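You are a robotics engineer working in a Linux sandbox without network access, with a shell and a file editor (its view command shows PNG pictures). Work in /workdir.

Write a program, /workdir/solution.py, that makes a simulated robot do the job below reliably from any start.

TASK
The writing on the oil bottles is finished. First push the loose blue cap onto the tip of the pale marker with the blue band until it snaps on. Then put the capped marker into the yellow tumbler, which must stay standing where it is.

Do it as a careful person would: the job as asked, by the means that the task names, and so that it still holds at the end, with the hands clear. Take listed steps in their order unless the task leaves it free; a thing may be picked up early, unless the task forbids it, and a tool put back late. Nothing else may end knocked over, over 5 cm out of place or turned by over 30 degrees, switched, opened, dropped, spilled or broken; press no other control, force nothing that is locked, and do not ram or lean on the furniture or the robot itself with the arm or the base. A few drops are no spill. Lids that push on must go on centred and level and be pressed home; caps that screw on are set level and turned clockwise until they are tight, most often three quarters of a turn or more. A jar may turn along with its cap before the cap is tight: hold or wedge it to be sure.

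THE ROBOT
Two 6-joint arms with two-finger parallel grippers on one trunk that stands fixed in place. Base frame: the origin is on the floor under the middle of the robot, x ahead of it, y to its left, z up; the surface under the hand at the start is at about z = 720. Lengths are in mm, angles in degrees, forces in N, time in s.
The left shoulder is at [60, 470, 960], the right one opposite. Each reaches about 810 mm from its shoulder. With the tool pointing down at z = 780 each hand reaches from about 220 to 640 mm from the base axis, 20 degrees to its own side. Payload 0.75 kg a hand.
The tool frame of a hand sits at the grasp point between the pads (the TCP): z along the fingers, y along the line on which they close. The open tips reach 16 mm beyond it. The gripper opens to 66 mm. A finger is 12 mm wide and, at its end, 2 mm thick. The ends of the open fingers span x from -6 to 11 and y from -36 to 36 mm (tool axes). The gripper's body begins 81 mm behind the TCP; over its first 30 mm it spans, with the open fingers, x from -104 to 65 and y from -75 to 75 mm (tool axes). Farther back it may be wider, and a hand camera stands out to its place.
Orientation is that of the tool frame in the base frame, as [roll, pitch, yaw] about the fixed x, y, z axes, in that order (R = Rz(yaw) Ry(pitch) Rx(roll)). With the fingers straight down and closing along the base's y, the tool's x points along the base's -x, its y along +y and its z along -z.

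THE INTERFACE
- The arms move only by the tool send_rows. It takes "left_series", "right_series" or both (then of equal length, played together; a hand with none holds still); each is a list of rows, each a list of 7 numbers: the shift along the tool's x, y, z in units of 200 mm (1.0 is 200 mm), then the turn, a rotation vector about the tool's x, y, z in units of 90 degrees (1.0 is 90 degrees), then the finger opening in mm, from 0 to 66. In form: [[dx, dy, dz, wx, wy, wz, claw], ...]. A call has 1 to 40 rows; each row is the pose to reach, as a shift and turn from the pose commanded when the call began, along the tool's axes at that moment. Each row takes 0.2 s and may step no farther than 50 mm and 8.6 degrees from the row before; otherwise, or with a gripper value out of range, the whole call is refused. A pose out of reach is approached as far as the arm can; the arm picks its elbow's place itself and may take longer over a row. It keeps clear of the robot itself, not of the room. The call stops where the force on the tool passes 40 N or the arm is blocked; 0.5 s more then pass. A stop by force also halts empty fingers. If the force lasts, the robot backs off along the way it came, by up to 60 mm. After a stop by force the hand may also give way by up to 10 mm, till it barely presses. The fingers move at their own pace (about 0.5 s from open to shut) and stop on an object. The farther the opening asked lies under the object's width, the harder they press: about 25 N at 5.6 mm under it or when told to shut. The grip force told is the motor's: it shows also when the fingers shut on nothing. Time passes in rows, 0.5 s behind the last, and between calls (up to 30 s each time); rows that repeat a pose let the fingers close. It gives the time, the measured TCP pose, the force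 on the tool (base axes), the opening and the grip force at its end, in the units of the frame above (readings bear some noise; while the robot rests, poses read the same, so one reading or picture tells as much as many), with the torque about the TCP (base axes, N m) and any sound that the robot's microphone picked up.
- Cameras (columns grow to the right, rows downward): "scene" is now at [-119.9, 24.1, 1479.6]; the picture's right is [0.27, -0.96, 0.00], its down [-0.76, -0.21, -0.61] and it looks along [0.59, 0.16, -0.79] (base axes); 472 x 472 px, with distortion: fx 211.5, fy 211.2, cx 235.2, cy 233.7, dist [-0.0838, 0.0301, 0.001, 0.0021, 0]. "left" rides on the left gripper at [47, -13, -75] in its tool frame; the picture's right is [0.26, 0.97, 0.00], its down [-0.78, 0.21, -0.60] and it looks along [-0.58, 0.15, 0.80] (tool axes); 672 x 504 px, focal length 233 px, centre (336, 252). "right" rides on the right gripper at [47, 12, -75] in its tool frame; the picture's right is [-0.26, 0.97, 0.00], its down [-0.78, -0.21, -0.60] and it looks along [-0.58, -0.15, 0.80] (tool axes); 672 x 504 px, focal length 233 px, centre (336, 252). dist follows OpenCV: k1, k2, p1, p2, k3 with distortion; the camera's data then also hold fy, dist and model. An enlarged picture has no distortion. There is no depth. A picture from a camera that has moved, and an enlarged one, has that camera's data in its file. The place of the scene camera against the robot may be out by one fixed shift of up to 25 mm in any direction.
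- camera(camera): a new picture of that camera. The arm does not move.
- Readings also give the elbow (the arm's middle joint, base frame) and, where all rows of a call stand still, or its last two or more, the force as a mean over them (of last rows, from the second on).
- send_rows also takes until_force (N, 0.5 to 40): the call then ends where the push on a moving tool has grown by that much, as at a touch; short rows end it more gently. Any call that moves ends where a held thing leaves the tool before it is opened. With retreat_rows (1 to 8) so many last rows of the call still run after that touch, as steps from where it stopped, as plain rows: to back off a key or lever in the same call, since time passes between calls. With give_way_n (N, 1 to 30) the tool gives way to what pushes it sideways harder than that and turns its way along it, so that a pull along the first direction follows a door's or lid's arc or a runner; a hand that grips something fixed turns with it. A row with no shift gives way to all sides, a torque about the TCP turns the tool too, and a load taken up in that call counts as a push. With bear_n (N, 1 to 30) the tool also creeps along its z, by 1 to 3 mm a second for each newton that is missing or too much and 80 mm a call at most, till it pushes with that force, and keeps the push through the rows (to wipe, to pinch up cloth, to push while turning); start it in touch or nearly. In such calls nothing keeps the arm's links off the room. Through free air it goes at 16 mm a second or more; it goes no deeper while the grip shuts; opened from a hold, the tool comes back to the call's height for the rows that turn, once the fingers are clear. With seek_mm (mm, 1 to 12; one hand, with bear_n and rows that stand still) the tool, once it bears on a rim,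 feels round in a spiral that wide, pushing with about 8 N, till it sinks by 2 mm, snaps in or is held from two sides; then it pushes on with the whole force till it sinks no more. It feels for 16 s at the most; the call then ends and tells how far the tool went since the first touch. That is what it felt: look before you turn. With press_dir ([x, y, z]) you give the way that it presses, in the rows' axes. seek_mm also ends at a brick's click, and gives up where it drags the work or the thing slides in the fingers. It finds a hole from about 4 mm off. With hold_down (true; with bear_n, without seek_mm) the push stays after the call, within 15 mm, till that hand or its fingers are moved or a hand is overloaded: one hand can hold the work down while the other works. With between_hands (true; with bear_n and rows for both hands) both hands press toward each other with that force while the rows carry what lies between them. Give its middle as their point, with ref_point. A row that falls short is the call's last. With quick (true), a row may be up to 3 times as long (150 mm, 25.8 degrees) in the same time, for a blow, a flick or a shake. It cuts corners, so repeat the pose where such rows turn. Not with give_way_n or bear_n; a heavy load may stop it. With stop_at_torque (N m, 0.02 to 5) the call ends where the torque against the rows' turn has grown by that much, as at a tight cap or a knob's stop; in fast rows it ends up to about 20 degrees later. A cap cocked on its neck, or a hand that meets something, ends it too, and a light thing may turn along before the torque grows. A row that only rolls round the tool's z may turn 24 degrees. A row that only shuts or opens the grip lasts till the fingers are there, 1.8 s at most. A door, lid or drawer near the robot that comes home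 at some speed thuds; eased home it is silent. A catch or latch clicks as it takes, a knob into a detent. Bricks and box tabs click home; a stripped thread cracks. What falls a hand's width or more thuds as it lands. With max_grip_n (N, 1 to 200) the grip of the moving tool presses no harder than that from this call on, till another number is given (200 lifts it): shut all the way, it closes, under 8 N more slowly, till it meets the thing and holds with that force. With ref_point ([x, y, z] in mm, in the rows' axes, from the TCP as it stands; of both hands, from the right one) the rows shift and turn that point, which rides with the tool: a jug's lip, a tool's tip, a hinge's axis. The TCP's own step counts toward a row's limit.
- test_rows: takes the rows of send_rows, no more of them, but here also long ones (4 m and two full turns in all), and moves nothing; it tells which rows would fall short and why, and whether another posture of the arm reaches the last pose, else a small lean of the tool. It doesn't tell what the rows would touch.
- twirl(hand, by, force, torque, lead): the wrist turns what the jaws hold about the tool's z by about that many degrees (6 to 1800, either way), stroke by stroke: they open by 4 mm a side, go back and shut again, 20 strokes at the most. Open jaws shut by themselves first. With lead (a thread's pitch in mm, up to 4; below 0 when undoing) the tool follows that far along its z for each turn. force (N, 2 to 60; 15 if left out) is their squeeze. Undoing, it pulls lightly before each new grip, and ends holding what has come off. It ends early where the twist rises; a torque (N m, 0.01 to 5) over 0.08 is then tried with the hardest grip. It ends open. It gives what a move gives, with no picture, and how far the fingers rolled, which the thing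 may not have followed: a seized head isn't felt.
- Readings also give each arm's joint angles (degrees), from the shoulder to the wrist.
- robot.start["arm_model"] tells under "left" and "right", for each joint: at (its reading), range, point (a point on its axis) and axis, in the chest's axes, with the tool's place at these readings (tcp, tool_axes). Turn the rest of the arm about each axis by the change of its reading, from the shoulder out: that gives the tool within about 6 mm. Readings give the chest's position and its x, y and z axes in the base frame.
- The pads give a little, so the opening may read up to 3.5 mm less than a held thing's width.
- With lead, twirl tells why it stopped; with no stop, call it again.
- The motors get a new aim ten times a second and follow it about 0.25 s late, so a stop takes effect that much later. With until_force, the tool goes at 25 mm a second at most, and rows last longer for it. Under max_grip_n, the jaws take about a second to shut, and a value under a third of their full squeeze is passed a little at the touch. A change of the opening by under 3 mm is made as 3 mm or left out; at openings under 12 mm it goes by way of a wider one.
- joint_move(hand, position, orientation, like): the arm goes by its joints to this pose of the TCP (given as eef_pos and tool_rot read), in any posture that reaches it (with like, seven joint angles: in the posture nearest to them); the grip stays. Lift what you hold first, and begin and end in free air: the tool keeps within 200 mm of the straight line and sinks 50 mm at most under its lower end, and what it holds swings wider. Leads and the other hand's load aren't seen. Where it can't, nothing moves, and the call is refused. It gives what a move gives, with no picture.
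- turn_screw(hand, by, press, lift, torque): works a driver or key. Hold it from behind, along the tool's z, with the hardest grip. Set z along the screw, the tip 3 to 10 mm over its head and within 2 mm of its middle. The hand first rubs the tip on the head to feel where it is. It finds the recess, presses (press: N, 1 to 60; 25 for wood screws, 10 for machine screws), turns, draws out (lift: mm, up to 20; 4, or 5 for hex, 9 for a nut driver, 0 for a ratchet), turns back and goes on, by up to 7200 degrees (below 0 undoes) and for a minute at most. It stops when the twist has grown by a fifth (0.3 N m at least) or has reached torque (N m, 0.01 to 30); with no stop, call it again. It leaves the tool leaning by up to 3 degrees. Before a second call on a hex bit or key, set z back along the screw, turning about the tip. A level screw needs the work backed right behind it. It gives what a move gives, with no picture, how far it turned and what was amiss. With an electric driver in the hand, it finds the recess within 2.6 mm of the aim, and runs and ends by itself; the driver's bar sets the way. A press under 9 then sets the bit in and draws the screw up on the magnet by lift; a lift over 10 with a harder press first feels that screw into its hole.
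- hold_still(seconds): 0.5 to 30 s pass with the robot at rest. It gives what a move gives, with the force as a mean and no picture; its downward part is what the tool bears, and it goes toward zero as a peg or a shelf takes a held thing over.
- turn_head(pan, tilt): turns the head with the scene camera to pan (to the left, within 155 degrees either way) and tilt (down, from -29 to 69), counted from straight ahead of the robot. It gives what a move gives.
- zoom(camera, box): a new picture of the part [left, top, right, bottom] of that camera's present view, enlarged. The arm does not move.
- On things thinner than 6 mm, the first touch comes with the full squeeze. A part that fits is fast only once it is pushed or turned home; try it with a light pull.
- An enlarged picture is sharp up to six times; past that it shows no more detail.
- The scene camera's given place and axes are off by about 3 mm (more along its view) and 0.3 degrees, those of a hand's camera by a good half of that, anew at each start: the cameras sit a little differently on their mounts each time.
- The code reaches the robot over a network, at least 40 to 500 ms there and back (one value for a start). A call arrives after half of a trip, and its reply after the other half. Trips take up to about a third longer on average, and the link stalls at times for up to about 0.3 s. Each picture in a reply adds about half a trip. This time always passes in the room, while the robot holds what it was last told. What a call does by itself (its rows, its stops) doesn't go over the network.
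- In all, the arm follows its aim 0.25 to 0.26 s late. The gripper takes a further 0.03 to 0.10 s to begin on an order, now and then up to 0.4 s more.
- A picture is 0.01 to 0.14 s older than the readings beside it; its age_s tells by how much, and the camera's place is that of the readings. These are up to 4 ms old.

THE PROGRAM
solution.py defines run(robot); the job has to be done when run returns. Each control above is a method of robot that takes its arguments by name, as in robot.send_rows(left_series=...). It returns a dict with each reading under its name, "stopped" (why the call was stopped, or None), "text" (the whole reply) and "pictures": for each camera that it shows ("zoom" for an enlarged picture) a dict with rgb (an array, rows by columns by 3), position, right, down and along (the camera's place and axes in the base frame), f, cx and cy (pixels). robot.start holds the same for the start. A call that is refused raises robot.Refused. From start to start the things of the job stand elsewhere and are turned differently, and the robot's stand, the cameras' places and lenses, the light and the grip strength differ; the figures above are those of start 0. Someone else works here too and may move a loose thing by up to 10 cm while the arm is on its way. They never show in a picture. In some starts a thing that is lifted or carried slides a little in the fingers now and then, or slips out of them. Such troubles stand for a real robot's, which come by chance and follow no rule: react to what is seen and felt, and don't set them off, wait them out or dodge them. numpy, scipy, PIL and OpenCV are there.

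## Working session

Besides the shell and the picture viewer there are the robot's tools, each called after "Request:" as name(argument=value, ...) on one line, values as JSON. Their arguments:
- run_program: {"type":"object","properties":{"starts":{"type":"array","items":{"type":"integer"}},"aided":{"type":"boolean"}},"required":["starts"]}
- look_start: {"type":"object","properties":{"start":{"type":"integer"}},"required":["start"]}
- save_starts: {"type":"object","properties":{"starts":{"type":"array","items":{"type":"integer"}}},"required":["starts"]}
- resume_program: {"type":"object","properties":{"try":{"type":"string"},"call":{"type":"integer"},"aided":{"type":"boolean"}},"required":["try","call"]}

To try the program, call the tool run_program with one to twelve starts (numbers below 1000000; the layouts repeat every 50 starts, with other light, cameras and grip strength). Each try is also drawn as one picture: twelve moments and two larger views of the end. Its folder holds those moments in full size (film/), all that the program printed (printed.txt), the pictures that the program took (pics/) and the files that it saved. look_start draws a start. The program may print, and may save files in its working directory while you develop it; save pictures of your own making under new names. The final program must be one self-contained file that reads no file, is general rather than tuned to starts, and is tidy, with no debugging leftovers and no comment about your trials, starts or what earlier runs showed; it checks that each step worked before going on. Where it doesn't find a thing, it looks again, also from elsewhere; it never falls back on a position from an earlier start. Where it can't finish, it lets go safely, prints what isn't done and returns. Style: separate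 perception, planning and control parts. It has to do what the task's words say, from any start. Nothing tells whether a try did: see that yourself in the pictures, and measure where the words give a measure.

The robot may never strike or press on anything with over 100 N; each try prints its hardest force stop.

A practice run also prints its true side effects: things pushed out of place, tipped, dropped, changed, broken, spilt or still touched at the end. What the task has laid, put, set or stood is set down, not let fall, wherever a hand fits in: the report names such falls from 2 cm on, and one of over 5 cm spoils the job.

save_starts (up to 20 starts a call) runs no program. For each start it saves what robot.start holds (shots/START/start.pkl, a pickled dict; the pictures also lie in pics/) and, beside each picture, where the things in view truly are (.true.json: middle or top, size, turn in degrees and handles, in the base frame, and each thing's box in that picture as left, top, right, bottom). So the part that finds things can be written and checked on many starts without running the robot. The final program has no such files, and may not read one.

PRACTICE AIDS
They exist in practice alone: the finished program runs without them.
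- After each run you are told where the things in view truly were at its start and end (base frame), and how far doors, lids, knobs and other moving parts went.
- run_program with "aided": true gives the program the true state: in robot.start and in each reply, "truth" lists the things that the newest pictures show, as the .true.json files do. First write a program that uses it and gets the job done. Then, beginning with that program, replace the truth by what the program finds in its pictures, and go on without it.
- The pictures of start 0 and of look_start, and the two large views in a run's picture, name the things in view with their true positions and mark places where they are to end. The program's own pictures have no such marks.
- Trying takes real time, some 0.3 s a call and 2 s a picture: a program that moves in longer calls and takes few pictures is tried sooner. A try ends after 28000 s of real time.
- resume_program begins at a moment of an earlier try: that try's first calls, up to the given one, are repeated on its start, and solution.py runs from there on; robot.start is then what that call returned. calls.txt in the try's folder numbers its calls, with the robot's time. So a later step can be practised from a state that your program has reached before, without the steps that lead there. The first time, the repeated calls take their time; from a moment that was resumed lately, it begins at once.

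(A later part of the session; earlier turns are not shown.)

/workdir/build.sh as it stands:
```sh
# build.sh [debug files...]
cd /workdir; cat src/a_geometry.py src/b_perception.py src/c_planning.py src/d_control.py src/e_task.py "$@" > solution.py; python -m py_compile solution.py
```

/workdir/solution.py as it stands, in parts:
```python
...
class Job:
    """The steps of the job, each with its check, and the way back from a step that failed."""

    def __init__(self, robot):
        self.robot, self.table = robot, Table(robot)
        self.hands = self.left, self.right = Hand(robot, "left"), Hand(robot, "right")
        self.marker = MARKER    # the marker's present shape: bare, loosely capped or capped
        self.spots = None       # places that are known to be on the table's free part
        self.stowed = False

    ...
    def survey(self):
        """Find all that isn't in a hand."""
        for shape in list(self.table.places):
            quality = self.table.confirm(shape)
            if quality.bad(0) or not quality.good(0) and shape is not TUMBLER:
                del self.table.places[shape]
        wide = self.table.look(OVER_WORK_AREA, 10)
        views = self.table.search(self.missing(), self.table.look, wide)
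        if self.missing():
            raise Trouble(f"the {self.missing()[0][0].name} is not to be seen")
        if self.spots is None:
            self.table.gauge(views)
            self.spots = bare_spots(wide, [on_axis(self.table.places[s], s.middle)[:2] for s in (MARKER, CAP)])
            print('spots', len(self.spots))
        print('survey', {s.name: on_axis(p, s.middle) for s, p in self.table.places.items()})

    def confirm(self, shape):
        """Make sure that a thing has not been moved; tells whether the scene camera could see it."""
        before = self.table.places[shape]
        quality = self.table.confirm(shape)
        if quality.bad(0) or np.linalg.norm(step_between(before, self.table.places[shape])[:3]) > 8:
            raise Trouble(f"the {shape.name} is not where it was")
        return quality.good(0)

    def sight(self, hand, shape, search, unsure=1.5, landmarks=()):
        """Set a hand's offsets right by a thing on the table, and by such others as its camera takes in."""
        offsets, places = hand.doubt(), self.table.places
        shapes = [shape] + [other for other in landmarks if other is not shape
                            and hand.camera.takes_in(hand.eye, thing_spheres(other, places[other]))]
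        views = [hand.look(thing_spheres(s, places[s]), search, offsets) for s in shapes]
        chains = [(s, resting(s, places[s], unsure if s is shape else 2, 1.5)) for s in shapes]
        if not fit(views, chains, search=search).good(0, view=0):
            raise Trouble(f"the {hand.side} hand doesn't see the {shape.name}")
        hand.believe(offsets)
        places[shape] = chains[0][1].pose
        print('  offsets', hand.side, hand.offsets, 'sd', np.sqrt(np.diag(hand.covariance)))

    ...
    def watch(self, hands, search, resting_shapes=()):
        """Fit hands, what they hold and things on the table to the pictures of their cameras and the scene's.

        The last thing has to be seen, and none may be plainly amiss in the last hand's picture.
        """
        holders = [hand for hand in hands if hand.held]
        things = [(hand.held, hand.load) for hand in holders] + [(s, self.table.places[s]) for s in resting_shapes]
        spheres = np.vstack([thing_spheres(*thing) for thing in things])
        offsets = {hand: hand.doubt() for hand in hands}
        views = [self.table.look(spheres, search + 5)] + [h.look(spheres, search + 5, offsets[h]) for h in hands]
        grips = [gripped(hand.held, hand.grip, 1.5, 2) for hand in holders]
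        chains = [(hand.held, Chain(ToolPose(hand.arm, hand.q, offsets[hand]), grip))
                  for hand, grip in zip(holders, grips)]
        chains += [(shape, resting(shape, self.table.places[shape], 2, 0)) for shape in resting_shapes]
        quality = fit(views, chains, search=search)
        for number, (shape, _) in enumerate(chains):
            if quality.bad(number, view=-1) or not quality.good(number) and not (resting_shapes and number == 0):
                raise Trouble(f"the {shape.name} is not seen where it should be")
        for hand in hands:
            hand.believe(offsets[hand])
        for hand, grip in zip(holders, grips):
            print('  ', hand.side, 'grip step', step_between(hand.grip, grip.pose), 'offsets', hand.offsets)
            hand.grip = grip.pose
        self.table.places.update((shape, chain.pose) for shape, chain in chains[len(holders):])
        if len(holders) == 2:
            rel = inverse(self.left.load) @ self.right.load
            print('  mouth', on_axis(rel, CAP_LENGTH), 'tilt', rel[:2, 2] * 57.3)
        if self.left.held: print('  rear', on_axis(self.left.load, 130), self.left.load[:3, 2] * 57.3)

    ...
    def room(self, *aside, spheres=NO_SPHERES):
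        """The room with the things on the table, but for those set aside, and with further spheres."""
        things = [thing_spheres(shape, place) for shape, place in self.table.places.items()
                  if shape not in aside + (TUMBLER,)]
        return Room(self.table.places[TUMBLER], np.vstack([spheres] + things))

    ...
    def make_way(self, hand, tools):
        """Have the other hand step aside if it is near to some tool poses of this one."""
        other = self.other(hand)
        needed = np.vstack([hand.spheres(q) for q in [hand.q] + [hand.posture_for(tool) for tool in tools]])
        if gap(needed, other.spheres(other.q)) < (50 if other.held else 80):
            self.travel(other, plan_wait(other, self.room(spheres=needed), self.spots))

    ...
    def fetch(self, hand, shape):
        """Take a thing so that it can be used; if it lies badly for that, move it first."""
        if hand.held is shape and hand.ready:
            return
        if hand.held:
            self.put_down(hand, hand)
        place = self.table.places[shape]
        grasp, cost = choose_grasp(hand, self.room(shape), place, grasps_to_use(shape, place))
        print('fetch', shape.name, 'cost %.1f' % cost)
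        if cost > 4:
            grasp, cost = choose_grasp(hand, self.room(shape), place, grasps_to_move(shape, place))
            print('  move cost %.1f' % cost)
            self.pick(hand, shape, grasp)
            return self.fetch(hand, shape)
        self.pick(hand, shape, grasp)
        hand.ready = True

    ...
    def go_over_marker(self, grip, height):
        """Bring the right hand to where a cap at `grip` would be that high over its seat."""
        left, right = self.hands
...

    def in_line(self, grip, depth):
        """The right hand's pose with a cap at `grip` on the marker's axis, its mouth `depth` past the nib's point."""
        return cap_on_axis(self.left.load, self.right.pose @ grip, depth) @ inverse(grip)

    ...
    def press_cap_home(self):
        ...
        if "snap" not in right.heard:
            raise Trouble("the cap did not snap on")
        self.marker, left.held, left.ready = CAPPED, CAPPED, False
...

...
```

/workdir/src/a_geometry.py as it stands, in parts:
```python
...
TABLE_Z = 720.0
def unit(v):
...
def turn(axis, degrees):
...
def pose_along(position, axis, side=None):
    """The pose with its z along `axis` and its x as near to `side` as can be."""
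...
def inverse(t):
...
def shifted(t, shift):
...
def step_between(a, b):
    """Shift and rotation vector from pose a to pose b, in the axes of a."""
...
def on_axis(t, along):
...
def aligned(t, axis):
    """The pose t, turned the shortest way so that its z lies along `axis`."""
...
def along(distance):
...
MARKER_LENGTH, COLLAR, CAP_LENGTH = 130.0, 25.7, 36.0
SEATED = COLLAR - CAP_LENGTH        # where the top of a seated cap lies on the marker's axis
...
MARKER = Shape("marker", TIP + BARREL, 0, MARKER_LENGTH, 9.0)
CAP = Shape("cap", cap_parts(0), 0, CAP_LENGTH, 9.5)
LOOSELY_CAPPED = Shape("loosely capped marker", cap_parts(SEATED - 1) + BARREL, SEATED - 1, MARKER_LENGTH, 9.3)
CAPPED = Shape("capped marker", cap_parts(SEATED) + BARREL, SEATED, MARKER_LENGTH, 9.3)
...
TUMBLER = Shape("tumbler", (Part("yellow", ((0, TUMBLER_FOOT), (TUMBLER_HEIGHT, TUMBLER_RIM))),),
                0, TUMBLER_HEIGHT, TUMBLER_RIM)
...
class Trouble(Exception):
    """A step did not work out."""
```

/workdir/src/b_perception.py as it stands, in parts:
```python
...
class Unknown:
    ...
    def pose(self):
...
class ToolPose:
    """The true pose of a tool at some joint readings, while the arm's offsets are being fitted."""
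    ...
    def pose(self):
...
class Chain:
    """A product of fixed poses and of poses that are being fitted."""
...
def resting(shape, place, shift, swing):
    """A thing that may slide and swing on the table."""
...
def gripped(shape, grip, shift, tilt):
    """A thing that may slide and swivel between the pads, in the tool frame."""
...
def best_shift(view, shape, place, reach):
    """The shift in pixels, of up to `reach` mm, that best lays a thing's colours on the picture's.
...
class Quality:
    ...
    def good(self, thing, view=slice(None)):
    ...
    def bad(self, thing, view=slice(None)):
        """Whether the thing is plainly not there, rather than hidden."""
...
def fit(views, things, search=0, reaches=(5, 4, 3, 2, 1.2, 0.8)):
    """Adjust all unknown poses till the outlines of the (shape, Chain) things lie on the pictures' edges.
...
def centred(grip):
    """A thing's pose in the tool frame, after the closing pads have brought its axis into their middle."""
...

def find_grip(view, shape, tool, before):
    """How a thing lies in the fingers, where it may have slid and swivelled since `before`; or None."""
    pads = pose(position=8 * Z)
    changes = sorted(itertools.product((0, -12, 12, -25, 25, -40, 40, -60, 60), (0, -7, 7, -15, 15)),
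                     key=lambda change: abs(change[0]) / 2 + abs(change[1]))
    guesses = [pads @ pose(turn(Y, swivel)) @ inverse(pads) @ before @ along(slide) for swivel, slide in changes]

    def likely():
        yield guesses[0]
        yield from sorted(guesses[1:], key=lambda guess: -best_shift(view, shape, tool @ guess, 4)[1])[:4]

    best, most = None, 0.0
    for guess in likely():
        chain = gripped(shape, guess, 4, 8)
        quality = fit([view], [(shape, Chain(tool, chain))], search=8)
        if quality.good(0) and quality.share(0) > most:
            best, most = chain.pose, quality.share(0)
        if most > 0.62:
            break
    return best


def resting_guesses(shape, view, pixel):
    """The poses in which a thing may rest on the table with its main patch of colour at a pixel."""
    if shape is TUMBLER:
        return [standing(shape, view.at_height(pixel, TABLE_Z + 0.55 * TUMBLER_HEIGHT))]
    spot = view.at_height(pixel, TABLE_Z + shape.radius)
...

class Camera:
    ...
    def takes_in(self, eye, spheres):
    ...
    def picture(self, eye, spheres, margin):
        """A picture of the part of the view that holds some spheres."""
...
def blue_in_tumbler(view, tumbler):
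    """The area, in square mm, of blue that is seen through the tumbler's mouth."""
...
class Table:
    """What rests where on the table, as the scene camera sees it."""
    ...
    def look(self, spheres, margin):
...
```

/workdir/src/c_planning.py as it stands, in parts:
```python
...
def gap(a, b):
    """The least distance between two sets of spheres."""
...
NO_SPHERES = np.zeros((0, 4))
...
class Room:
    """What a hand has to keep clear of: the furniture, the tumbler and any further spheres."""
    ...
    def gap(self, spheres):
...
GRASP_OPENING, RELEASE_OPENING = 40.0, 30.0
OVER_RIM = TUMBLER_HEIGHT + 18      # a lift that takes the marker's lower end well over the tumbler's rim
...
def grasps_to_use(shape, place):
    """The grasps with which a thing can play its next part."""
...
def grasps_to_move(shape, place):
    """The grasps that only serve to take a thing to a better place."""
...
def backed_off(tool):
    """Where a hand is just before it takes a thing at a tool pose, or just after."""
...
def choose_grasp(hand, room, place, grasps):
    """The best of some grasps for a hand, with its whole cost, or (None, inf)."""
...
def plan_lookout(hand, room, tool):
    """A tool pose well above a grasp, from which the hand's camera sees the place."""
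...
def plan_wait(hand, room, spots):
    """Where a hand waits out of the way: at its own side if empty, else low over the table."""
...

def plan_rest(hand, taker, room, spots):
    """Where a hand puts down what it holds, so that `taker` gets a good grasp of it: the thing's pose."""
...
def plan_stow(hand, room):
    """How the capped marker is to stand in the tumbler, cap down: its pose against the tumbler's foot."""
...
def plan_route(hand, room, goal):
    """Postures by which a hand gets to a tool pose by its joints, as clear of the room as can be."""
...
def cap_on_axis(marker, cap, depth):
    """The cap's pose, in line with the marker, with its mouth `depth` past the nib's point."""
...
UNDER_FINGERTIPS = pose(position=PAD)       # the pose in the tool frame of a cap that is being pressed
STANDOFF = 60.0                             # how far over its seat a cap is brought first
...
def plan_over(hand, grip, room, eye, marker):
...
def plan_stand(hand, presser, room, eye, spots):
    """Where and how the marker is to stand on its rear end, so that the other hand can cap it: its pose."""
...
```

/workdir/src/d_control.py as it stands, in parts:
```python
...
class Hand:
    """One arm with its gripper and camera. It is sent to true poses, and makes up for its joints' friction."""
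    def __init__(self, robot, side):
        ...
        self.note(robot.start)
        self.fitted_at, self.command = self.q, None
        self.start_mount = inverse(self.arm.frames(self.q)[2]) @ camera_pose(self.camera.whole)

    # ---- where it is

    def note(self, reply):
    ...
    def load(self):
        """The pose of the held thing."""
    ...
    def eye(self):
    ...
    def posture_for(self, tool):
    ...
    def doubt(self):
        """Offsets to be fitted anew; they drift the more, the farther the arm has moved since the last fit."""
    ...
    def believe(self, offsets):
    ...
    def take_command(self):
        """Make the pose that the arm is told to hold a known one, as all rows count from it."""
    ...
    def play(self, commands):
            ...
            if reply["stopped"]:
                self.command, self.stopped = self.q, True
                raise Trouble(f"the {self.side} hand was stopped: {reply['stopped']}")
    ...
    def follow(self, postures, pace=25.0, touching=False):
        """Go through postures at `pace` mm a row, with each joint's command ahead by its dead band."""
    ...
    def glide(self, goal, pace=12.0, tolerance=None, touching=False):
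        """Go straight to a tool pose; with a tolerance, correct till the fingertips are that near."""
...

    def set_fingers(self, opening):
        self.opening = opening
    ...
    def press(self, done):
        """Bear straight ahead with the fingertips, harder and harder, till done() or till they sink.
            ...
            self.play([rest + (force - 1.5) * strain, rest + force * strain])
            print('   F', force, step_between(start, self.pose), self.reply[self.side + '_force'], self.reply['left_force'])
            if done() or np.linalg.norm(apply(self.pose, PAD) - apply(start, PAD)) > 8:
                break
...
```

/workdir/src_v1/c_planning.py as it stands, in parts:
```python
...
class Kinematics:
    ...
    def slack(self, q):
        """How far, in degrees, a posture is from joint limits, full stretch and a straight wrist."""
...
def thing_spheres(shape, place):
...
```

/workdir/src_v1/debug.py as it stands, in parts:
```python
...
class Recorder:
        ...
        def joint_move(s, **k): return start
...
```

View /workdir/runs/013_start10/film.png

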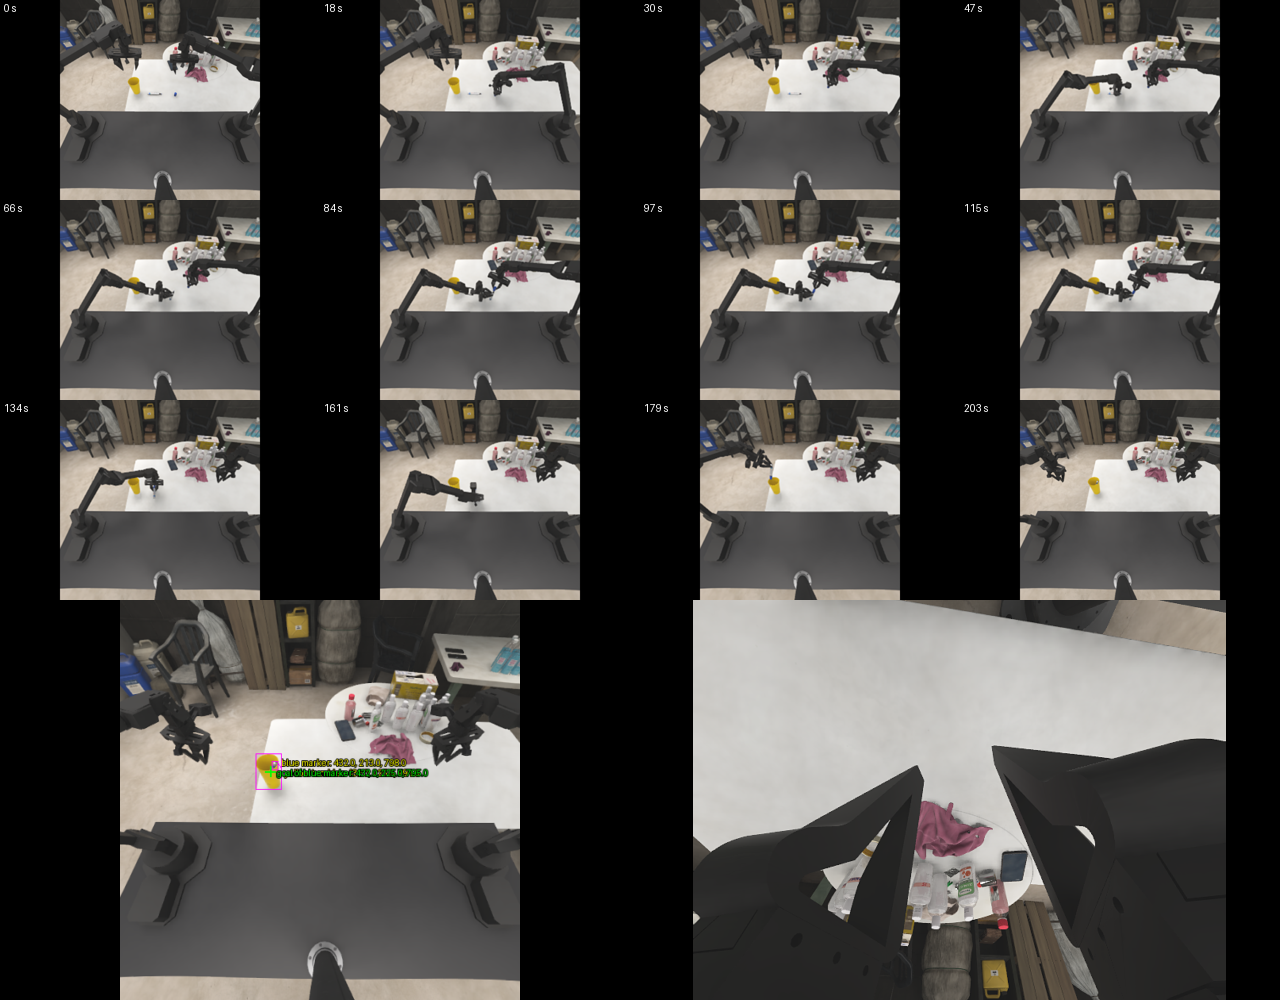

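```bash
cd /workdir && cat runs/013_start10/printed.txt | head -70; ls runs/013_start10; cp -r src src_v2a
```

```text
  fit 1 gauge ['tumbler', 'marker', 'cap'] agree [[181, 45, 0], [117, 79, 0], [0, 45, 74]] differ [[19, 3, 0], [10, 17, 0], [0, 1, 1]]
spots 25
survey {'tumbler': array([432.5, 212.9, 790.5]), 'marker': array([403.1,  46.5, 729. ]), 'cap': array([ 391.8, -132.3,  738. ])}
fetch cap cost 0.0
  fit 2 confirm ['tumbler'] agree [[183]] differ [[17]]
  fit 3 confirm ['cap'] agree [[74]] differ [[1]]
  fit 4 sight ['cap'] agree [[104]] differ [[6]]
  offsets right [ -1.    0.1   0.4   1.3   1.1   0.4   4.3 -11.8  -0.3] sd [0.8 0.6 0.9 0.5 1.1 3.6 6.2 6.2 3.9]
  fit 5 sight ['cap'] agree [[107]] differ [[16]]
  offsets right [ -1.1  -0.    0.5   1.4   1.    0.7   5.  -12.2   0.5] sd [0.8 0.5 0.8 0.5 0.9 3.3 5.5 5.5 3.6]
  at [ 0.3 -1.1  1.1  0.4 -0.1  0. ] 40.0
  fit 6 find_grip ['cap'] agree [[70]] differ [[21]]
  grip right [-2.4  1.  -1.1 -0.3  1.7 -1.7] [ 3.2 -0.9 -3.8] [-1.8 -0.4 57.3] 18.4
fetch marker cost 0.8
  fit 7 confirm ['tumbler'] agree [[181]] differ [[19]]
  fit 8 confirm ['marker'] agree [[88]] differ [[5]]
  fit 9 sight ['marker'] agree [[127]] differ [[43]]
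  offsets left [-0.1  0.1 -0.2  0.2 -1.4 -1.8  3.1 -7.4 -0.6] sd [0.9 0.5 0.9 1.9 1.5 1.7 9.2 8.3 3.9]
  fit 10 sight ['marker'] agree [[102]] differ [[15]]
  offsets left [ -0.7   0.2  -0.2   1.7  -1.   -2.2  -0.5 -13.4  -1. ] sd [0.8 0.5 0.9 1.6 1.3 1.5 7.7 6.7 3.9]
  at [ 0.2 -0.8  1.1  0.1  0.1  0.3] 40.0
  fit 11 find_grip ['marker'] agree [[102]] differ [[6]]
  grip left [ 1.5  0.3  1.5 -0.6 -1.9 -0.1] [-43.3   0.3   7.2] [57.3  0.6  2.1] 16.2
stand [349.6 -87.6 720. ] [ -0.    8.  -56.7]
  fit 12 find_grip ['marker'] agree [[55]] differ [[7]]
  grip left [ 1.   0.   0.  -0.  -0.8 -0. ] [-43.2   0.3   6.2] [57.2  0.6  2.8] 16.2
  fit 13 watch ['marker'] agree [[59], [53]] differ [[13], [5]]
   left grip step [-0.3  0.  -0.1  0.1  0.4 -0. ] offsets [ -1.1   0.2  -0.2   3.6  -1.1  -3.2  -3.  -17.4  -0.6]
  rear [339.5 -90.1 739.4] [  0.2   8.7 -56.6]
  fit 14 find_grip ['cap'] agree [[79]] differ [[17]]
  grip right [ 0.2 -0.   0.3 -0.1 -0.2 -0.4] [ 3.  -0.9 -3.6] [-1.7 -0.5 57.3] 18.4
  fit 15 watch ['marker', 'cap'] agree [[58, 62], [26, 60], [61, 76]] differ [[23, 8], [36, 16], [17, 17]]
   left grip step [-0.9  0.3 -0.   0.4  0.9 -0. ] offsets [ -1.2   0.1  -0.2   3.7  -0.5  -3.2  -3.4 -16.   -0.1]
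   right grip step [ 0.2  0.1  0.2  0.1 -0.1 -1. ] offsets [ -1.2   0.    0.5   1.7   0.9   0.7   6.3 -11.9   0.7]
  mouth [  1.4   4.2 -31.8] tilt [ 0.4 -0. ]
  rear [346.5 -86.5 722.5] [ -0.1   8.4 -56.7]
  fit 16 watch ['marker', 'cap'] agree [[52, 56], [44, 62], [31, 79]] differ [[18, 10], [16, 30], [5, 18]]
   left grip step [-0.1  0.1  0.   0.  -0.1  0. ] offsets [ -1.2   0.1  -0.2   3.7  -0.6  -3.4  -3.4 -15.9   0.1]
   right grip step [ 0.  -0.  -0.1  0.  -0.2  1.4] offsets [ -1.2   0.    0.5   1.8   1.    1.    6.6 -11.6   0.7]
  mouth [ 1.   0.2 -8.9] tilt [ 0.3 -0. ]
  rear [346.2 -86.8 723.1] [ -0.3   8.3 -56.7]
  fit 17 watch ['loosely capped marker'] agree [[103], [113], [109]] differ [[16], [43], [20]]
   left grip step [-0.4 -0.3 -0.1 -0.  -0.  -1.1] offsets [ -1.2   0.   -0.2   3.6  -0.6  -3.6  -3.4 -16.2   0.4]
  rear [346.3 -86.9 724.3] [ -0.5   8.2 -56.7]
   F 6 [ 0.3  0.   0.1  0.  -0.   0. ] [5.4, 5.7, 4.5] [0.5, -0.5, -0.7]
   F 9 [ 0.7 -0.3  1.1  0.  -0.   0. ] [-0.8, -1.6, 3.7] [0.4, 0.3, -1.3]
   F 12 [ 1.3 -1.2  1.7  0.2  0.  -0.3] [-3.8, -4.4, 5.8] [0.1, 0.9, -2.6]
   F 15 [ 1.4 -3.3  3.9  0.5  0.1 -0.3] [5.2, 7.7, 13.1] [-0.2, 0.8, -2.3]
   F 18 [ 1.5 -3.5  4.6  0.5  0.1 -0.2] [5.3, 3.8, 14.2] [-0.5, 0.2, -0.8]
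   F 21 [ 2.  -3.8  4.9  0.5  0.2 -0.1] [5.7, 4.0, 17.1] [-0.7, -0.1, -1.8]
   >> 72 send_rows None ['heard: snap']
   F 24 [ 2.9 -4.3  5.4  0.6  0.3 -0.1] [-3.9, -5.5, 17.2] [-0.1, -0.7, -0.5]
  fit 18 find_grip ['capped marker'] agree [[135]] differ [[16]]
  grip left [ 0.4  0.9  0.2  0.7 -0.2 -5.9] [-43.3   0.5   8. ] [57.3  0.3  0.9] 16.2
  fit 19 watch ['capped marker'] agree [[65], [139]] differ [[21], [15]]
   left grip step [ 0.   0.1 -0.1  0.3 -0.2 -1.3] offsets [ -1.1   0.1  -0.    3.9  -0.   -3.5  -2.2 -16.5   0.8]
  rear [333.8  49.1 761.4] [-57.3   0.    1.7]
fetch capped marker cost 0.4
  fit 20 confirm ['tumbler'] agree [[182]] differ [[18]]
  fit 21 confirm ['capped marker'] agree [[88]] differ [[22]]
  fit 22 sight ['capped marker', 'tumbler'] agree [[159, 15], [11, 103]] differ [[19, 2], [7, 5]]
  offsets left [ -1.1   0.1   0.    4.4  -0.7  -3.7  -2.7 -15.9  -1.1] sd [0.7 0.6 0.8 0.4 0.6 0.9 5.4 4.9 3.5]
  fit 23 sight ['capped marker'] agree [[169]] differ [[14]]
  offsets left [ -1.    0.    0.1   4.   -0.7  -3.7  -1.1 -15.6  -0.6] sd [0.7 0.6 0.8 0.7 0.8 1.3 5.3 5.1 3.5]
  at [-0.8  0.4 -0.6  0.1 -0.2  0.3] 40.1
  fit 24 find_grip ['capped marker'] agree [[128]] differ [[21]]
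  grip left [ 1.2 -1.2 -0.2 -0.5 -0.2 -1.3] [-96.9   1.6  69.2] [ 49.6  -0.4 -28.6] 16.1
  fit 25 confirm ['tumbler'] agree [[100]] differ [[8]]
stow [ -0.  -13.9  55.6] [  1.7 -41.2 -39.8] gap 14.062015351695603
  fit 26 find_grip ['capped marker'] agree [[98]] differ [[29]]
calls.txt
film
film.png
fit_001_gauge.jpg
fit_002_confirm.jpg
fit_003_confirm.jpg
fit_004_sight.jpg
fit_005_sight.jpg
fit_006_find_grip.jpg
fit_007_confirm.jpg
fit_008_confirm.jpg
fit_009_sight.jpg
fit_010_sight.jpg
fit_011_find_grip.jpg
fit_012_find_grip.jpg
fit_013_watch.jpg
fit_014_find_grip.jpg
fit_015_watch.jpg
fit_016_watch.jpg
fit_017_watch.jpg
fit_018_find_grip.jpg
fit_019_watch.jpg
fit_020_confirm.jpg
fit_021_confirm.jpg
fit_022_sight.jpg
fit_023_sight.jpg
fit_024_find_grip.jpg
fit_025_confirm.jpg
fit_026_find_grip.jpg
fit_027_watch.jpg
fit_028_watch.jpg
log.pkl
pics
printed.txt
solution.py
start.pkl
```

```bash
cd /workdir && python - <<'EOF'
import pickle
log=pickle.load(open('runs/013_start10/log.pkl','rb'))
for e in log:
    if e['name']=='zoom': print(e['reply'].keys()); print(e['reply']['text'][:400]); break
print(log[0]['name'],log[0]['args'],log[0]['reply']['text'][:300])
EOF
grep -h "stopped\|>> " runs/0*/printed.txt | grep -v "heard: snap" | cut -c1-260 | sort | uniq -c | sort -rn | head -20
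```

```text
dict_keys(['stopped', 'text', '1.35 times; it has an f, cx and cy of its own'])
1.35 times; it has an f, cx and cy of its own
joint_move {'hand': 'left', 'position': [304.3, 182.1, 1104.4], 'orientation': [179.5, -0.4, -180.0], 'like': [49.7, 4.7, 0.0, 75.7, 0.0, 100.3, 49.7]} clock: 1.1
left_eef_pos: [304.2, 182.1, 1103.9]
left_tool_rot: [179.4, -0.5, -180.0]
left_force: [-0.4, 0.1, 3.9]
left_ft_torque: [0.06, -0.06, 0.0]
left_gripper_width: 66.0
left_gripper_force: 0.0
left_joint angles: [49.7, 4.8, 0.0, 75.7, 0.1, 100.3, 49.7]
left_elbow: [114.9, 405.9, 1254.0]
right_e
      1 taken dict_keys(['stopped', 'text', 'taken', 'truth', 'pictures'])
      1 right [ 57.8  38.8  48.2  -2.9  86.2 131.6] [ 16.   -8.6  31.2   3.4  -6.5 -34.9] [61.1, 48.3, 0.0, 36.7, -7.5, 94.2, 99.5] stopped in row 7 (right hand): the force on the tool passed its limit at 40 N (the readings are from after the stop); the commanded pose
      1 head pan, tilt: [15.5, 52.1] dict_keys(['stopped', 'text', 'clock', 'left_eef_pos', 'left_tool_rot', 'left_force', 'left_ft_torque', 'left_gripper_width', 'left_gripper_force', 'left_joint angles', 'left_elbow', 'right_eef_pos', 'right_tool_rot', 'right_force'
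      1    >> 35 send_rows None ['heard: pop']
      1    >> 31 send_rows None ['heard: pop']
```

```bash
cd /workdir && grep -h "stopped in row" runs/0*/printed.txt | cut -c130-700; python - <<'EOF'
import pickle,glob
for f in sorted(glob.glob('runs/*/log.pkl')):
    try: log=pickle.load(open(f,'rb'))
    except Exception as e: continue
    for e in log:
        if isinstance(e,dict) and e.get('reply',{}).get('stopped'): print(f,e['n'],e['reply']['stopped'])
EOF
```

```text
ed in row 7 (right hand): the force on the tool passed its limit at 40 N (the readings are from after the stop); the commanded pose is now the measured one
```

```bash
cd /workdir && python - <<'EOF'
p='src/b_perception.py';s=open(p).read()
old=s[s.index("def find_grip(view, shape, tool, before):"):s.index("def resting_guesses(")]
new='''def find_grip(view, shape, tool, before):
    """How a thing lies in the fingers, where it may have slid and swivelled since `before`.

    Gives the share of its outline that is seen there, 0 if it isn't found, and its pose in the tool frame.
    """
    pads = pose(position=8 * Z)
    changes = sorted(itertools.product((0, -12, 12, -25, 25, -40, 40, -60, 60), (0, -7, 7, -15, 15)),
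                     key=lambda change: abs(change[0]) / 2 + abs(change[1]))
    guesses = [pads @ pose(turn(Y, swivel)) @ inverse(pads) @ before @ along(slide) for swivel, slide in changes]

    def likely():
        yield guesses[0]
        yield from sorted(guesses[1:], key=lambda guess: -best_shift(view, shape, tool @ guess, 4)[1])[:4]

    most, best = 0.0, before
    for guess in likely():
        chain = gripped(shape, guess, 4, 8)
        quality = fit([view], [(shape, Chain(tool, chain))], search=8)
        if quality.good(0) and quality.share(0) > most:
            most, best = quality.share(0), chain.pose
        if most > 0.62:
            break
    return most, best


'''
s=s.replace(old,new)
open(p,'w').write(s)

p='src/c_planning.py';s=open(p).read()
s=s.replace('''def plan_rest(hand, taker, room, spots):''','''def survey_poses(hand):
    """Tool poses high over the table, from which a hand's camera sees the ground on its side."""
    for x, y in ((330, 0.15), (330, 0.55)):
        spot = np.array([x, y * hand.arm.shoulder[1], TABLE_Z + 260])
        yield pose_along(spot, -Z, hand.arm.shoulder - spot)


def plan_rest(hand, taker, room, spots):''')
open(p,'w').write(s)

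p='src/d_control.py';s=open(p).read()
s=s.replace('''        self.fitted_at, self.command = self.q, None
''','''        self.fitted_at, self.command = self.q, self.q
        self.command_known = False
''')
s=s.replace('''        self.command = self.q
        self.note(self.robot.joint_move(hand=self.side, position=list(self.reply[self.side + "_eef_pos"]),
                                        orientation=list(self.reply[self.side + "_tool_rot"]),
                                        like=list(self.reply[self.side + "_joint angles"])))
''','''        if not self.command_known:
            self.command, self.command_known = self.q, True
            self.note(self.robot.joint_move(hand=self.side, position=list(self.reply[self.side + "_eef_pos"]),
                                            orientation=list(self.reply[self.side + "_tool_rot"]),
                                            like=list(self.reply[self.side + "_joint angles"])))
''')
s=s.replace("self.command, self.stopped = self.q, True","self.command, self.command_known = self.q, False")
s=s.replace('''    def set_fingers(self, opening):''','''    def rise(self, height):
        """Go up by `height`, and toward the shoulder as far as the reach demands."""
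        inward = unit((self.arm.shoulder - self.pose[:3, 3]) * [1, 1, 0])
        goals = [shifted(self.pose, height * (Z + share * inward)) for share in (0, 0.2, 0.5)]
        goal = next((goal for goal in goals if self.arm.slack(self.posture_for(goal)) > -6), None)
        if goal is not None:
            self.glide(goal, touching=True)

    def set_fingers(self, opening):''')
s=s.replace("            print('   F', force, step_between(start, self.pose), self.reply[self.side + '_force'], self.reply['left_force'])\n","            print('   F', force, step_between(start, self.pose), self.reply[self.side + '_force'], self.reply['left_force'])\n")
open(p,'w').write(s)
EOF
cat > src/e_task.py <<'EOF'


# ======================================================================================
# The job
# ======================================================================================

class Job:
    """The steps of the job, each with its check, and the way back from a step that failed."""

    def __init__(self, robot):
        self.robot, self.table = robot, Table(robot)
        self.hands = self.left, self.right = Hand(robot, "left"), Hand(robot, "right")
        self.marker = MARKER    # the marker's present shape: bare, loosely capped or capped
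        self.tumbler = pose()   # where the tumbler was last seen
        self.spots = []         # places that are known to be on the table's free part
        self.presses = 0        # presses without a snap since the cap was slipped on
        self.stowed = False

    # ---- knowing where things are

    def missing(self):
        """The kinds of things that are neither in a hand nor known to be on the table or in the tumbler."""
        known = list(self.table.places) + [hand.held for hand in self.hands] + [CAPPED] * self.stowed
        if MARKER in known:
            self.marker = MARKER
        kinds = [(TUMBLER,), (MARKER,), (CAP,)] if self.marker is MARKER else [(TUMBLER,), (self.marker, MARKER)]
        return [kind for kind in kinds if kind[0] not in known]

    def search(self, cameras):
        """Look over the table for what is missing; tells whether all is found."""
        for camera in cameras:
            for _ in range(2):
                kinds = self.missing()
                if kinds:
                    self.table.search(kinds, camera)
                if len(self.missing()) == len(kinds) and self.missing() == kinds:
                    break
        return not self.missing()

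    def survey(self):
        """Find all that isn't in a hand: as things stand, then with the hands out of the way, then from above."""
        for shape in list(self.table.places):
            quality = self.table.confirm(shape)
            if quality.bad(0) or not quality.good(0) and shape is not TUMBLER:
                del self.table.places[shape]
        if self.search([self.table]):
            return
        for hand in self.hands:
            if not hand.held:
                self.park(hand)
        if self.search([self.table] + [hand for hand in self.hands if hand.held]):
            return
        for hand in self.hands:
            if hand.held:
                self.put_down(hand, hand)
                self.park(hand)
        if self.search([self.table]):
            return
        for hand in self.hands:
            for tool in survey_poses(hand):
                self.travel(hand, tool)
                if self.search([hand]):
                    return self.park(hand)
                if hand is self.left and self.marker is CAPPED and self.seen_in_tumbler(hand):
                    self.stowed = True
                    return
            self.park(hand)
        raise Trouble(f"the {self.missing()[0][0].name} is not to be seen")

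    def confirm(self, shape):
        """Make sure that a thing has not been moved; tells whether the scene camera could see it."""
        before = self.table.places[shape]
        quality = self.table.confirm(shape)
        if quality.bad(0) or np.linalg.norm(step_between(before, self.table.places[shape])[:3]) > 8:
            raise Trouble(f"the {shape.name} is not where it was")
        return quality.good(0)

    def sight(self, hand, shape, search, unsure=1.5, landmarks=()):
        """Set a hand's offsets right by a thing on the table, and by such others as its camera takes in."""
        offsets, places = hand.doubt(), self.table.places
        shapes = [shape] + [other for other in landmarks if other is not shape
                            and hand.camera.takes_in(hand.eye, thing_spheres(other, places[other]))]
        views = [hand.look(thing_spheres(s, places[s]), search, offsets) for s in shapes]
        chains = [(s, resting(s, places[s], unsure if s is shape else 2, 1.5)) for s in shapes]
        if not fit(views, chains, search=search).good(0, view=0):
            raise Trouble(f"the {hand.side} hand doesn't see the {shape.name}")
        hand.believe(offsets)
        places[shape] = chains[0][1].pose
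        print('  offsets', hand.side, hand.offsets, 'sd', np.sqrt(np.diag(hand.covariance)))

    def check_grip(self, hand):
        """See how the thing lies in a hand, and whether a loose cap is still on."""
        shape = hand.held
        if not hand.has_something:
            raise Trouble(f"the {hand.side} hand doesn't hold the {shape.name}")
        view = hand.look(thing_spheres(shape, hand.load), 25)
        share, grip = find_grip(view, shape, hand.pose, hand.grip)
        if shape is LOOSELY_CAPPED and find_grip(view, MARKER, hand.pose, grip)[0] > share:
            self.marker = hand.held = MARKER
            raise Trouble("the cap is not on the marker")
        if not share:
            raise Trouble(f"the {shape.name} is not seen in the {hand.side} hand")
        print('  grip', hand.side, step_between(hand.grip, grip), grip[:3, 3], grip[:3, 2] * 57.3, hand.width)
        hand.grip = grip

    def watch(self, hands, search, resting_shapes=()):
        """Fit hands, what they hold and things on the table to the pictures of their cameras and the scene's.

        The last thing has to be seen, and none may be plainly amiss in the last hand's picture.
        """
        holders = [hand for hand in hands if hand.held]
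        things = [(hand.held, hand.load) for hand in holders] + [(s, self.table.places[s]) for s in resting_shapes]
        spheres = np.vstack([thing_spheres(*thing) for thing in things])
        offsets = {hand: hand.doubt() for hand in hands}
        views = [self.table.look(spheres, search + 5)] + [h.look(spheres, search + 5, offsets[h]) for h in hands]
        grips = [gripped(hand.held, hand.grip, 1.5, 2) for hand in holders]
        chains = [(hand.held, Chain(ToolPose(hand.arm, hand.q, offsets[hand]), grip))
                  for hand, grip in zip(holders, grips)]
        chains += [(shape, resting(shape, self.table.places[shape], 2, 0)) for shape in resting_shapes]
        quality = fit(views, chains, search=search)
        for number, (shape, _) in enumerate(chains):
            if quality.bad(number, view=-1) or not quality.good(number) and not (resting_shapes and number == 0):
                raise Trouble(f"the {shape.name} is not seen where it should be")
        for hand in hands:
            hand.believe(offsets[hand])
        for hand, grip in zip(holders, grips):
            print('  ', hand.side, 'grip step', step_between(hand.grip, grip.pose), 'offsets', hand.offsets)
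            hand.grip = grip.pose
        self.table.places.update((shape, chain.pose) for shape, chain in chains[len(holders):])
        if len(holders) == 2:
            rel = inverse(self.left.load) @ self.right.load
            print('  mouth', on_axis(rel, CAP_LENGTH), 'tilt', rel[:2, 2] * 57.3)
        if self.left.held: print('  rear', on_axis(self.left.load, 130), self.left.load[:3, 2] * 57.3)

    def seen_in_tumbler(self, hand):
        tumbler = self.room().tumbler
        blue = blue_in_tumbler(hand.look(thing_spheres(TUMBLER, tumbler), 10), tumbler)
        print('blue', blue)
        return blue > 8

    # ---- getting about

    def room(self, *aside, spheres=NO_SPHERES):
        """The room with the things on the table, but for those set aside, and with further spheres."""
        self.tumbler = self.table.places.get(TUMBLER, self.tumbler)
        things = [thing_spheres(shape, place) for shape, place in self.table.places.items()
                  if shape not in aside + (TUMBLER,)]
        return Room(self.tumbler, np.vstack([spheres] + things))

    def other(self, hand):
        return self.right if hand is self.left else self.left

    def travel(self, hand, goal, *aside):
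        other = self.other(hand)
        hand.follow(plan_route(hand, self.room(*aside, spheres=other.spheres(other.q)), goal))

    def park(self, hand):
        goal = plan_wait(hand, self.room(), self.spots)
        if np.linalg.norm(step_between(hand.pose, goal)[:3]) > 40:
            self.travel(hand, goal)

    def make_way(self, hand, tools):
        """Have the other hand step aside if it is near to some tool poses of this one."""
        other = self.other(hand)
        needed = np.vstack([hand.spheres(q) for q in [hand.q] + [hand.posture_for(tool) for tool in tools]])
        if gap(needed, other.spheres(other.q)) < (50 if other.held else 80):
            self.travel(other, plan_wait(other, self.room(spheres=needed), self.spots))

    # ---- taking and putting down

    def pick(self, hand, shape, grasp):
        def tool():
            return self.table.places[shape] @ grasp.tool

        lookout = plan_lookout(hand, self.room(shape), tool())
        self.make_way(hand, [lookout, tool()])
        hand.opening = GRASP_OPENING
        self.travel(hand, lookout)
        self.confirm(TUMBLER)
        self.sight(hand, shape, 45, unsure=1.5 if self.confirm(shape) else 15, landmarks=list(self.table.places))
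        self.travel(hand, backed_off(tool()), shape)
        self.sight(hand, shape, 15)
        hand.glide(tool() @ along(-5), tolerance=1.3)
        hand.glide(tool(), pace=5, touching=True)
        print('  at', step_between(tool(), hand.pose), hand.width)
        lifted = shifted(backed_off(tool()), 12 * Z)
        hand.set_fingers(0)
        hand.held, hand.grip = shape, centred(inverse(hand.pose) @ self.table.places.pop(shape))
        hand.glide(lifted)
        self.check_grip(hand)

    def put_down(self, hand, taker):
        """Put a thing on the table where `taker` gets a good grasp of it."""
        shape = hand.held
        place = plan_rest(hand, taker, self.room(), self.spots)
        self.make_way(hand, [place @ inverse(hand.grip)])
        self.travel(hand, shifted(place, 30 * Z) @ inverse(hand.grip))
        self.check_grip(hand)
        self.watch([hand], 15)
        tool = lowered(hand, place @ inverse(hand.grip))
        hand.glide(shifted(tool, 7 * Z), tolerance=1.5)
        hand.glide(tool, pace=5, touching=True)
        hand.let_go(GRASP_OPENING)
        self.table.places[shape] = place
        hand.glide(shifted(backed_off(hand.pose), 25 * Z))

    def fetch(self, hand, shape):
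        """Take a thing so that it can be used; if it lies badly for that, move it to a better place first."""
        for moves in range(3):
            if hand.held is shape and hand.ready:
                return
            for holder in self.hands:
                if holder.held is shape or holder.held and holder is hand:
                    self.put_down(holder, hand if holder.held is shape else holder)
            place, room = self.table.places[shape], self.room(shape)
            grasp, cost = choose_grasp(hand, room, place, grasps_to_use(shape, place))
            print('fetch', shape.name, 'cost %.1f' % cost)
            if cost > 4 + 2 * moves:
                options = [(choose_grasp(h, room, place, grasps_to_move(shape, place)), h) for h in self.hands]
                (other_grasp, other_cost), mover = min(options, key=lambda o: o[0][1] + 3 * bool(o[1].held))
                print('  move cost %.1f' % other_cost, mover.side)
                if other_cost < cost:
                    if mover.held:
                        self.put_down(mover, mover)
                    self.pick(mover, shape, other_grasp)
                    continue
            if grasp is None:
                break
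            self.pick(hand, shape, grasp)
            hand.ready = True
            return
        raise Trouble(f"the {hand.side} hand can't take the {shape.name}")

    # ---- capping

    def stand_marker(self):
        left, right = self.hands
        marker = plan_stand(left, right, self.room(), self.table.eye[:3, 3], self.spots)
        print('stand', on_axis(marker, 130), marker[:3, 2] * 57.3)
        self.make_way(left, [marker @ inverse(left.grip)])
        self.travel(left, shifted(marker, 22 * Z) @ inverse(left.grip))
        self.check_grip(left)
        self.watch([left], 20)
        left.glide(shifted(marker, 6 * Z) @ inverse(left.grip), pace=8, tolerance=1.5)
        left.glide(shifted(marker, -4.5 * Z) @ inverse(left.grip), pace=4, touching=True)

    def go_over_marker(self, grip, height):
        """Bring the right hand to where a cap at `grip` would be that high over its seat."""
        left, right = self.hands
        room = self.room(spheres=left.spheres(left.q, load=False))
        tool = plan_over(right, grip, room, self.table.eye[:3, 3], left.load)
        self.travel(right, shifted(tool, -height * left.load[:3, 2]))

    def in_line(self, grip, depth):
        """The right hand's pose with a cap at `grip` on the marker's axis, its mouth `depth` past the nib's point."""
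        return cap_on_axis(self.left.load, self.right.pose @ grip, depth) @ inverse(grip)

    def slip_cap_on(self):
        left, right = self.hands
        self.go_over_marker(right.grip, STANDOFF)
        self.check_grip(right)
        self.watch(self.hands, 20)
        right.glide(self.in_line(right.grip, -10), pace=8, tolerance=1.0)
        self.watch(self.hands, 6)
        right.glide(self.in_line(right.grip, -3), pace=5, tolerance=1.0)
        right.heard, self.presses = "", 0
        right.glide(self.in_line(right.grip, COLLAR - 3), pace=4, touching=True)
        left.grip = inverse(left.pose) @ pose(aligned(right.load, left.load[:3, 2])[:3, :3], left.load[:3, 3])
        right.let_go(RELEASE_OPENING)
        self.marker = left.held = LOOSELY_CAPPED
        right.glide(right.pose @ along(-35))

    def cap_is_fast(self):
        """Take the cap again and pull lightly; a loose cap stays in the right hand."""
        left, right = self.hands
        right.set_fingers(RELEASE_OPENING)
        right.glide(self.in_line(UNDER_FINGERTIPS, COLLAR + 18), pace=5, tolerance=1.5)
        right.set_fingers(0)
        before = inverse(left.pose) @ right.pose
        grip = centred(inverse(right.pose) @ left.load @ along(SEATED))
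        right.glide(right.pose @ along(-12), pace=4, touching=True)
        fast = step_between(before, inverse(left.pose) @ right.pose)[2] > -6
        if fast:
            right.set_fingers(RELEASE_OPENING)
        else:
            self.marker, left.held, right.held, right.grip, right.ready = MARKER, MARKER, CAP, grip, True
        right.glide(right.pose @ along(-35))
        return fast

    def press_cap_home(self):
        left, right = self.hands
        if np.abs(step_between(right.pose, self.in_line(UNDER_FINGERTIPS, COLLAR - 25)) / [1, 1, 4, 1, 1, 1]).max() > 8:
            self.go_over_marker(UNDER_FINGERTIPS, 25)
        self.watch(self.hands, 8 + 12 * bool(self.presses))
        right.opening = 0
        right.glide(self.in_line(UNDER_FINGERTIPS, COLLAR - 12), pace=5)
        right.glide(self.in_line(UNDER_FINGERTIPS, COLLAR - 5), pace=5, tolerance=0.8)
        right.glide(self.in_line(UNDER_FINGERTIPS, COLLAR), pace=3, touching=True)
        self.presses += 1
        right.press(lambda: "snap" in right.heard)
        right.glide(self.in_line(UNDER_FINGERTIPS, COLLAR - 30))
        if "snap" not in right.heard and not (self.presses > 1 and self.cap_is_fast()):
            raise Trouble("the cap did not snap on")
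        self.marker, left.held, left.ready = CAPPED, CAPPED, False
        right.opening = GRASP_OPENING
        self.park(right)
        left.rise(25)

    # ---- stowing

    def stow(self, hand):
        self.confirm(TUMBLER)
        place = plan_stow(hand, self.room())

        def tool(lift):
            return shifted(place, self.table.places[TUMBLER][:3, 3] + lift * Z) @ inverse(hand.grip)

        print('stow', place[:3, 2] * 57.3, tool(0)[:3, 2] * 57.3, 'gap', self.room().gap(hand.spheres(hand.posture_for(tool(0)), RELEASE_OPENING, load=False)))
        self.make_way(hand, [tool(OVER_RIM), tool(0)])
        self.travel(hand, tool(OVER_RIM))
        self.check_grip(hand)
        self.watch([hand], 20, [TUMBLER])
        hand.glide(tool(OVER_RIM - 8))
        hand.glide(tool(60), pace=10)
        self.watch([hand], 5, [TUMBLER])
        hand.glide(tool(0), pace=8, touching=True)
        hand.let_go(RELEASE_OPENING)
        hand.glide(shifted(hand.pose @ along(-45), 25 * Z), pace=8)
        self.stowed = self.seen_in_tumbler(hand)
        if not self.stowed:
            raise Trouble("the marker is not seen in the tumbler")

    # ---- the whole

    def go_on(self):
        """Do what is left of the job, from whatever state it is in."""
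        left, right = self.hands
        for hand in self.hands:
            hand.take_command()
        self.survey()
        if not self.spots:
            self.spots = self.table.take_stock()
        print('survey', len(self.spots), {s.name: on_axis(p, s.middle) for s, p in self.table.places.items()})
        if self.marker is MARKER:
            for hand, shape in 2 * [(right, CAP), (left, MARKER)]:
                self.fetch(hand, shape)
            self.stand_marker()
            self.slip_cap_on()
        elif self.marker is LOOSELY_CAPPED:
            self.fetch(left, LOOSELY_CAPPED)
            self.stand_marker()
        if self.marker is LOOSELY_CAPPED:
            self.press_cap_home()
        if not self.stowed:
            nearer = min(self.hands, key=lambda hand: np.linalg.norm(hand.arm.shoulder - self.tumbler[:3, 3]))
            self.fetch(nearer, CAPPED)
            self.stow(nearer)
        for hand in self.hands:
            self.park(hand)
        self.confirm(TUMBLER)

    def back_off(self, regrasp):
        """Lift the hands clear after a failed step, and see what they still hold."""
        left, right = self.hands
        if self.marker is LOOSELY_CAPPED and self.presses and "snap" in right.heard:
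            self.marker, left.ready = CAPPED, False
            left.held = left.held and CAPPED
        for hand in (right, left):
            hand.hold_still()
            if not hand.held or not hand.has_something:
                hand.let_go(max(hand.opening, RELEASE_OPENING))
            hand.rise(clearing_lift(hand, self.room(spheres=self.other(hand).spheres(self.other(hand).q))))
            hand.ready &= not regrasp
        for hand in self.hands:
            if hand.held:
                self.check_grip(hand)

    def give_up(self):
        """Put down what is held, get the hands clear and tell what isn't done."""
        for hand in self.hands:
            for step in (lambda: hand.held and self.put_down(hand, hand), hand.set_down, lambda: self.park(hand)):
                try:
                    step()
                except (Trouble, self.robot.Refused) as trouble:
                    print(f"While letting go: {trouble}")
        if self.marker is not CAPPED:
            print("Not done: the cap is not snapped onto the marker.")
        print("Not done: the marker is not in the tumbler." if not self.stowed
              else "Not sure: the marker is in the tumbler, but the last check failed.")


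ATTEMPTS = 12


def run(robot):
    job, troubles = Job(robot), []
    for _ in range(ATTEMPTS):
        try:
            if troubles:
                job.back_off(regrasp=troubles.count(troubles[-1]) % 2 == 0)
            job.go_on()
            return print("Done: the capped marker stands in the tumbler.")
        except (Trouble, robot.Refused) as trouble:
            print(f"Trouble: {trouble}")
            troubles.append(str(trouble)[:40])
    job.give_up()
EOF
```

```text
(no output)
```

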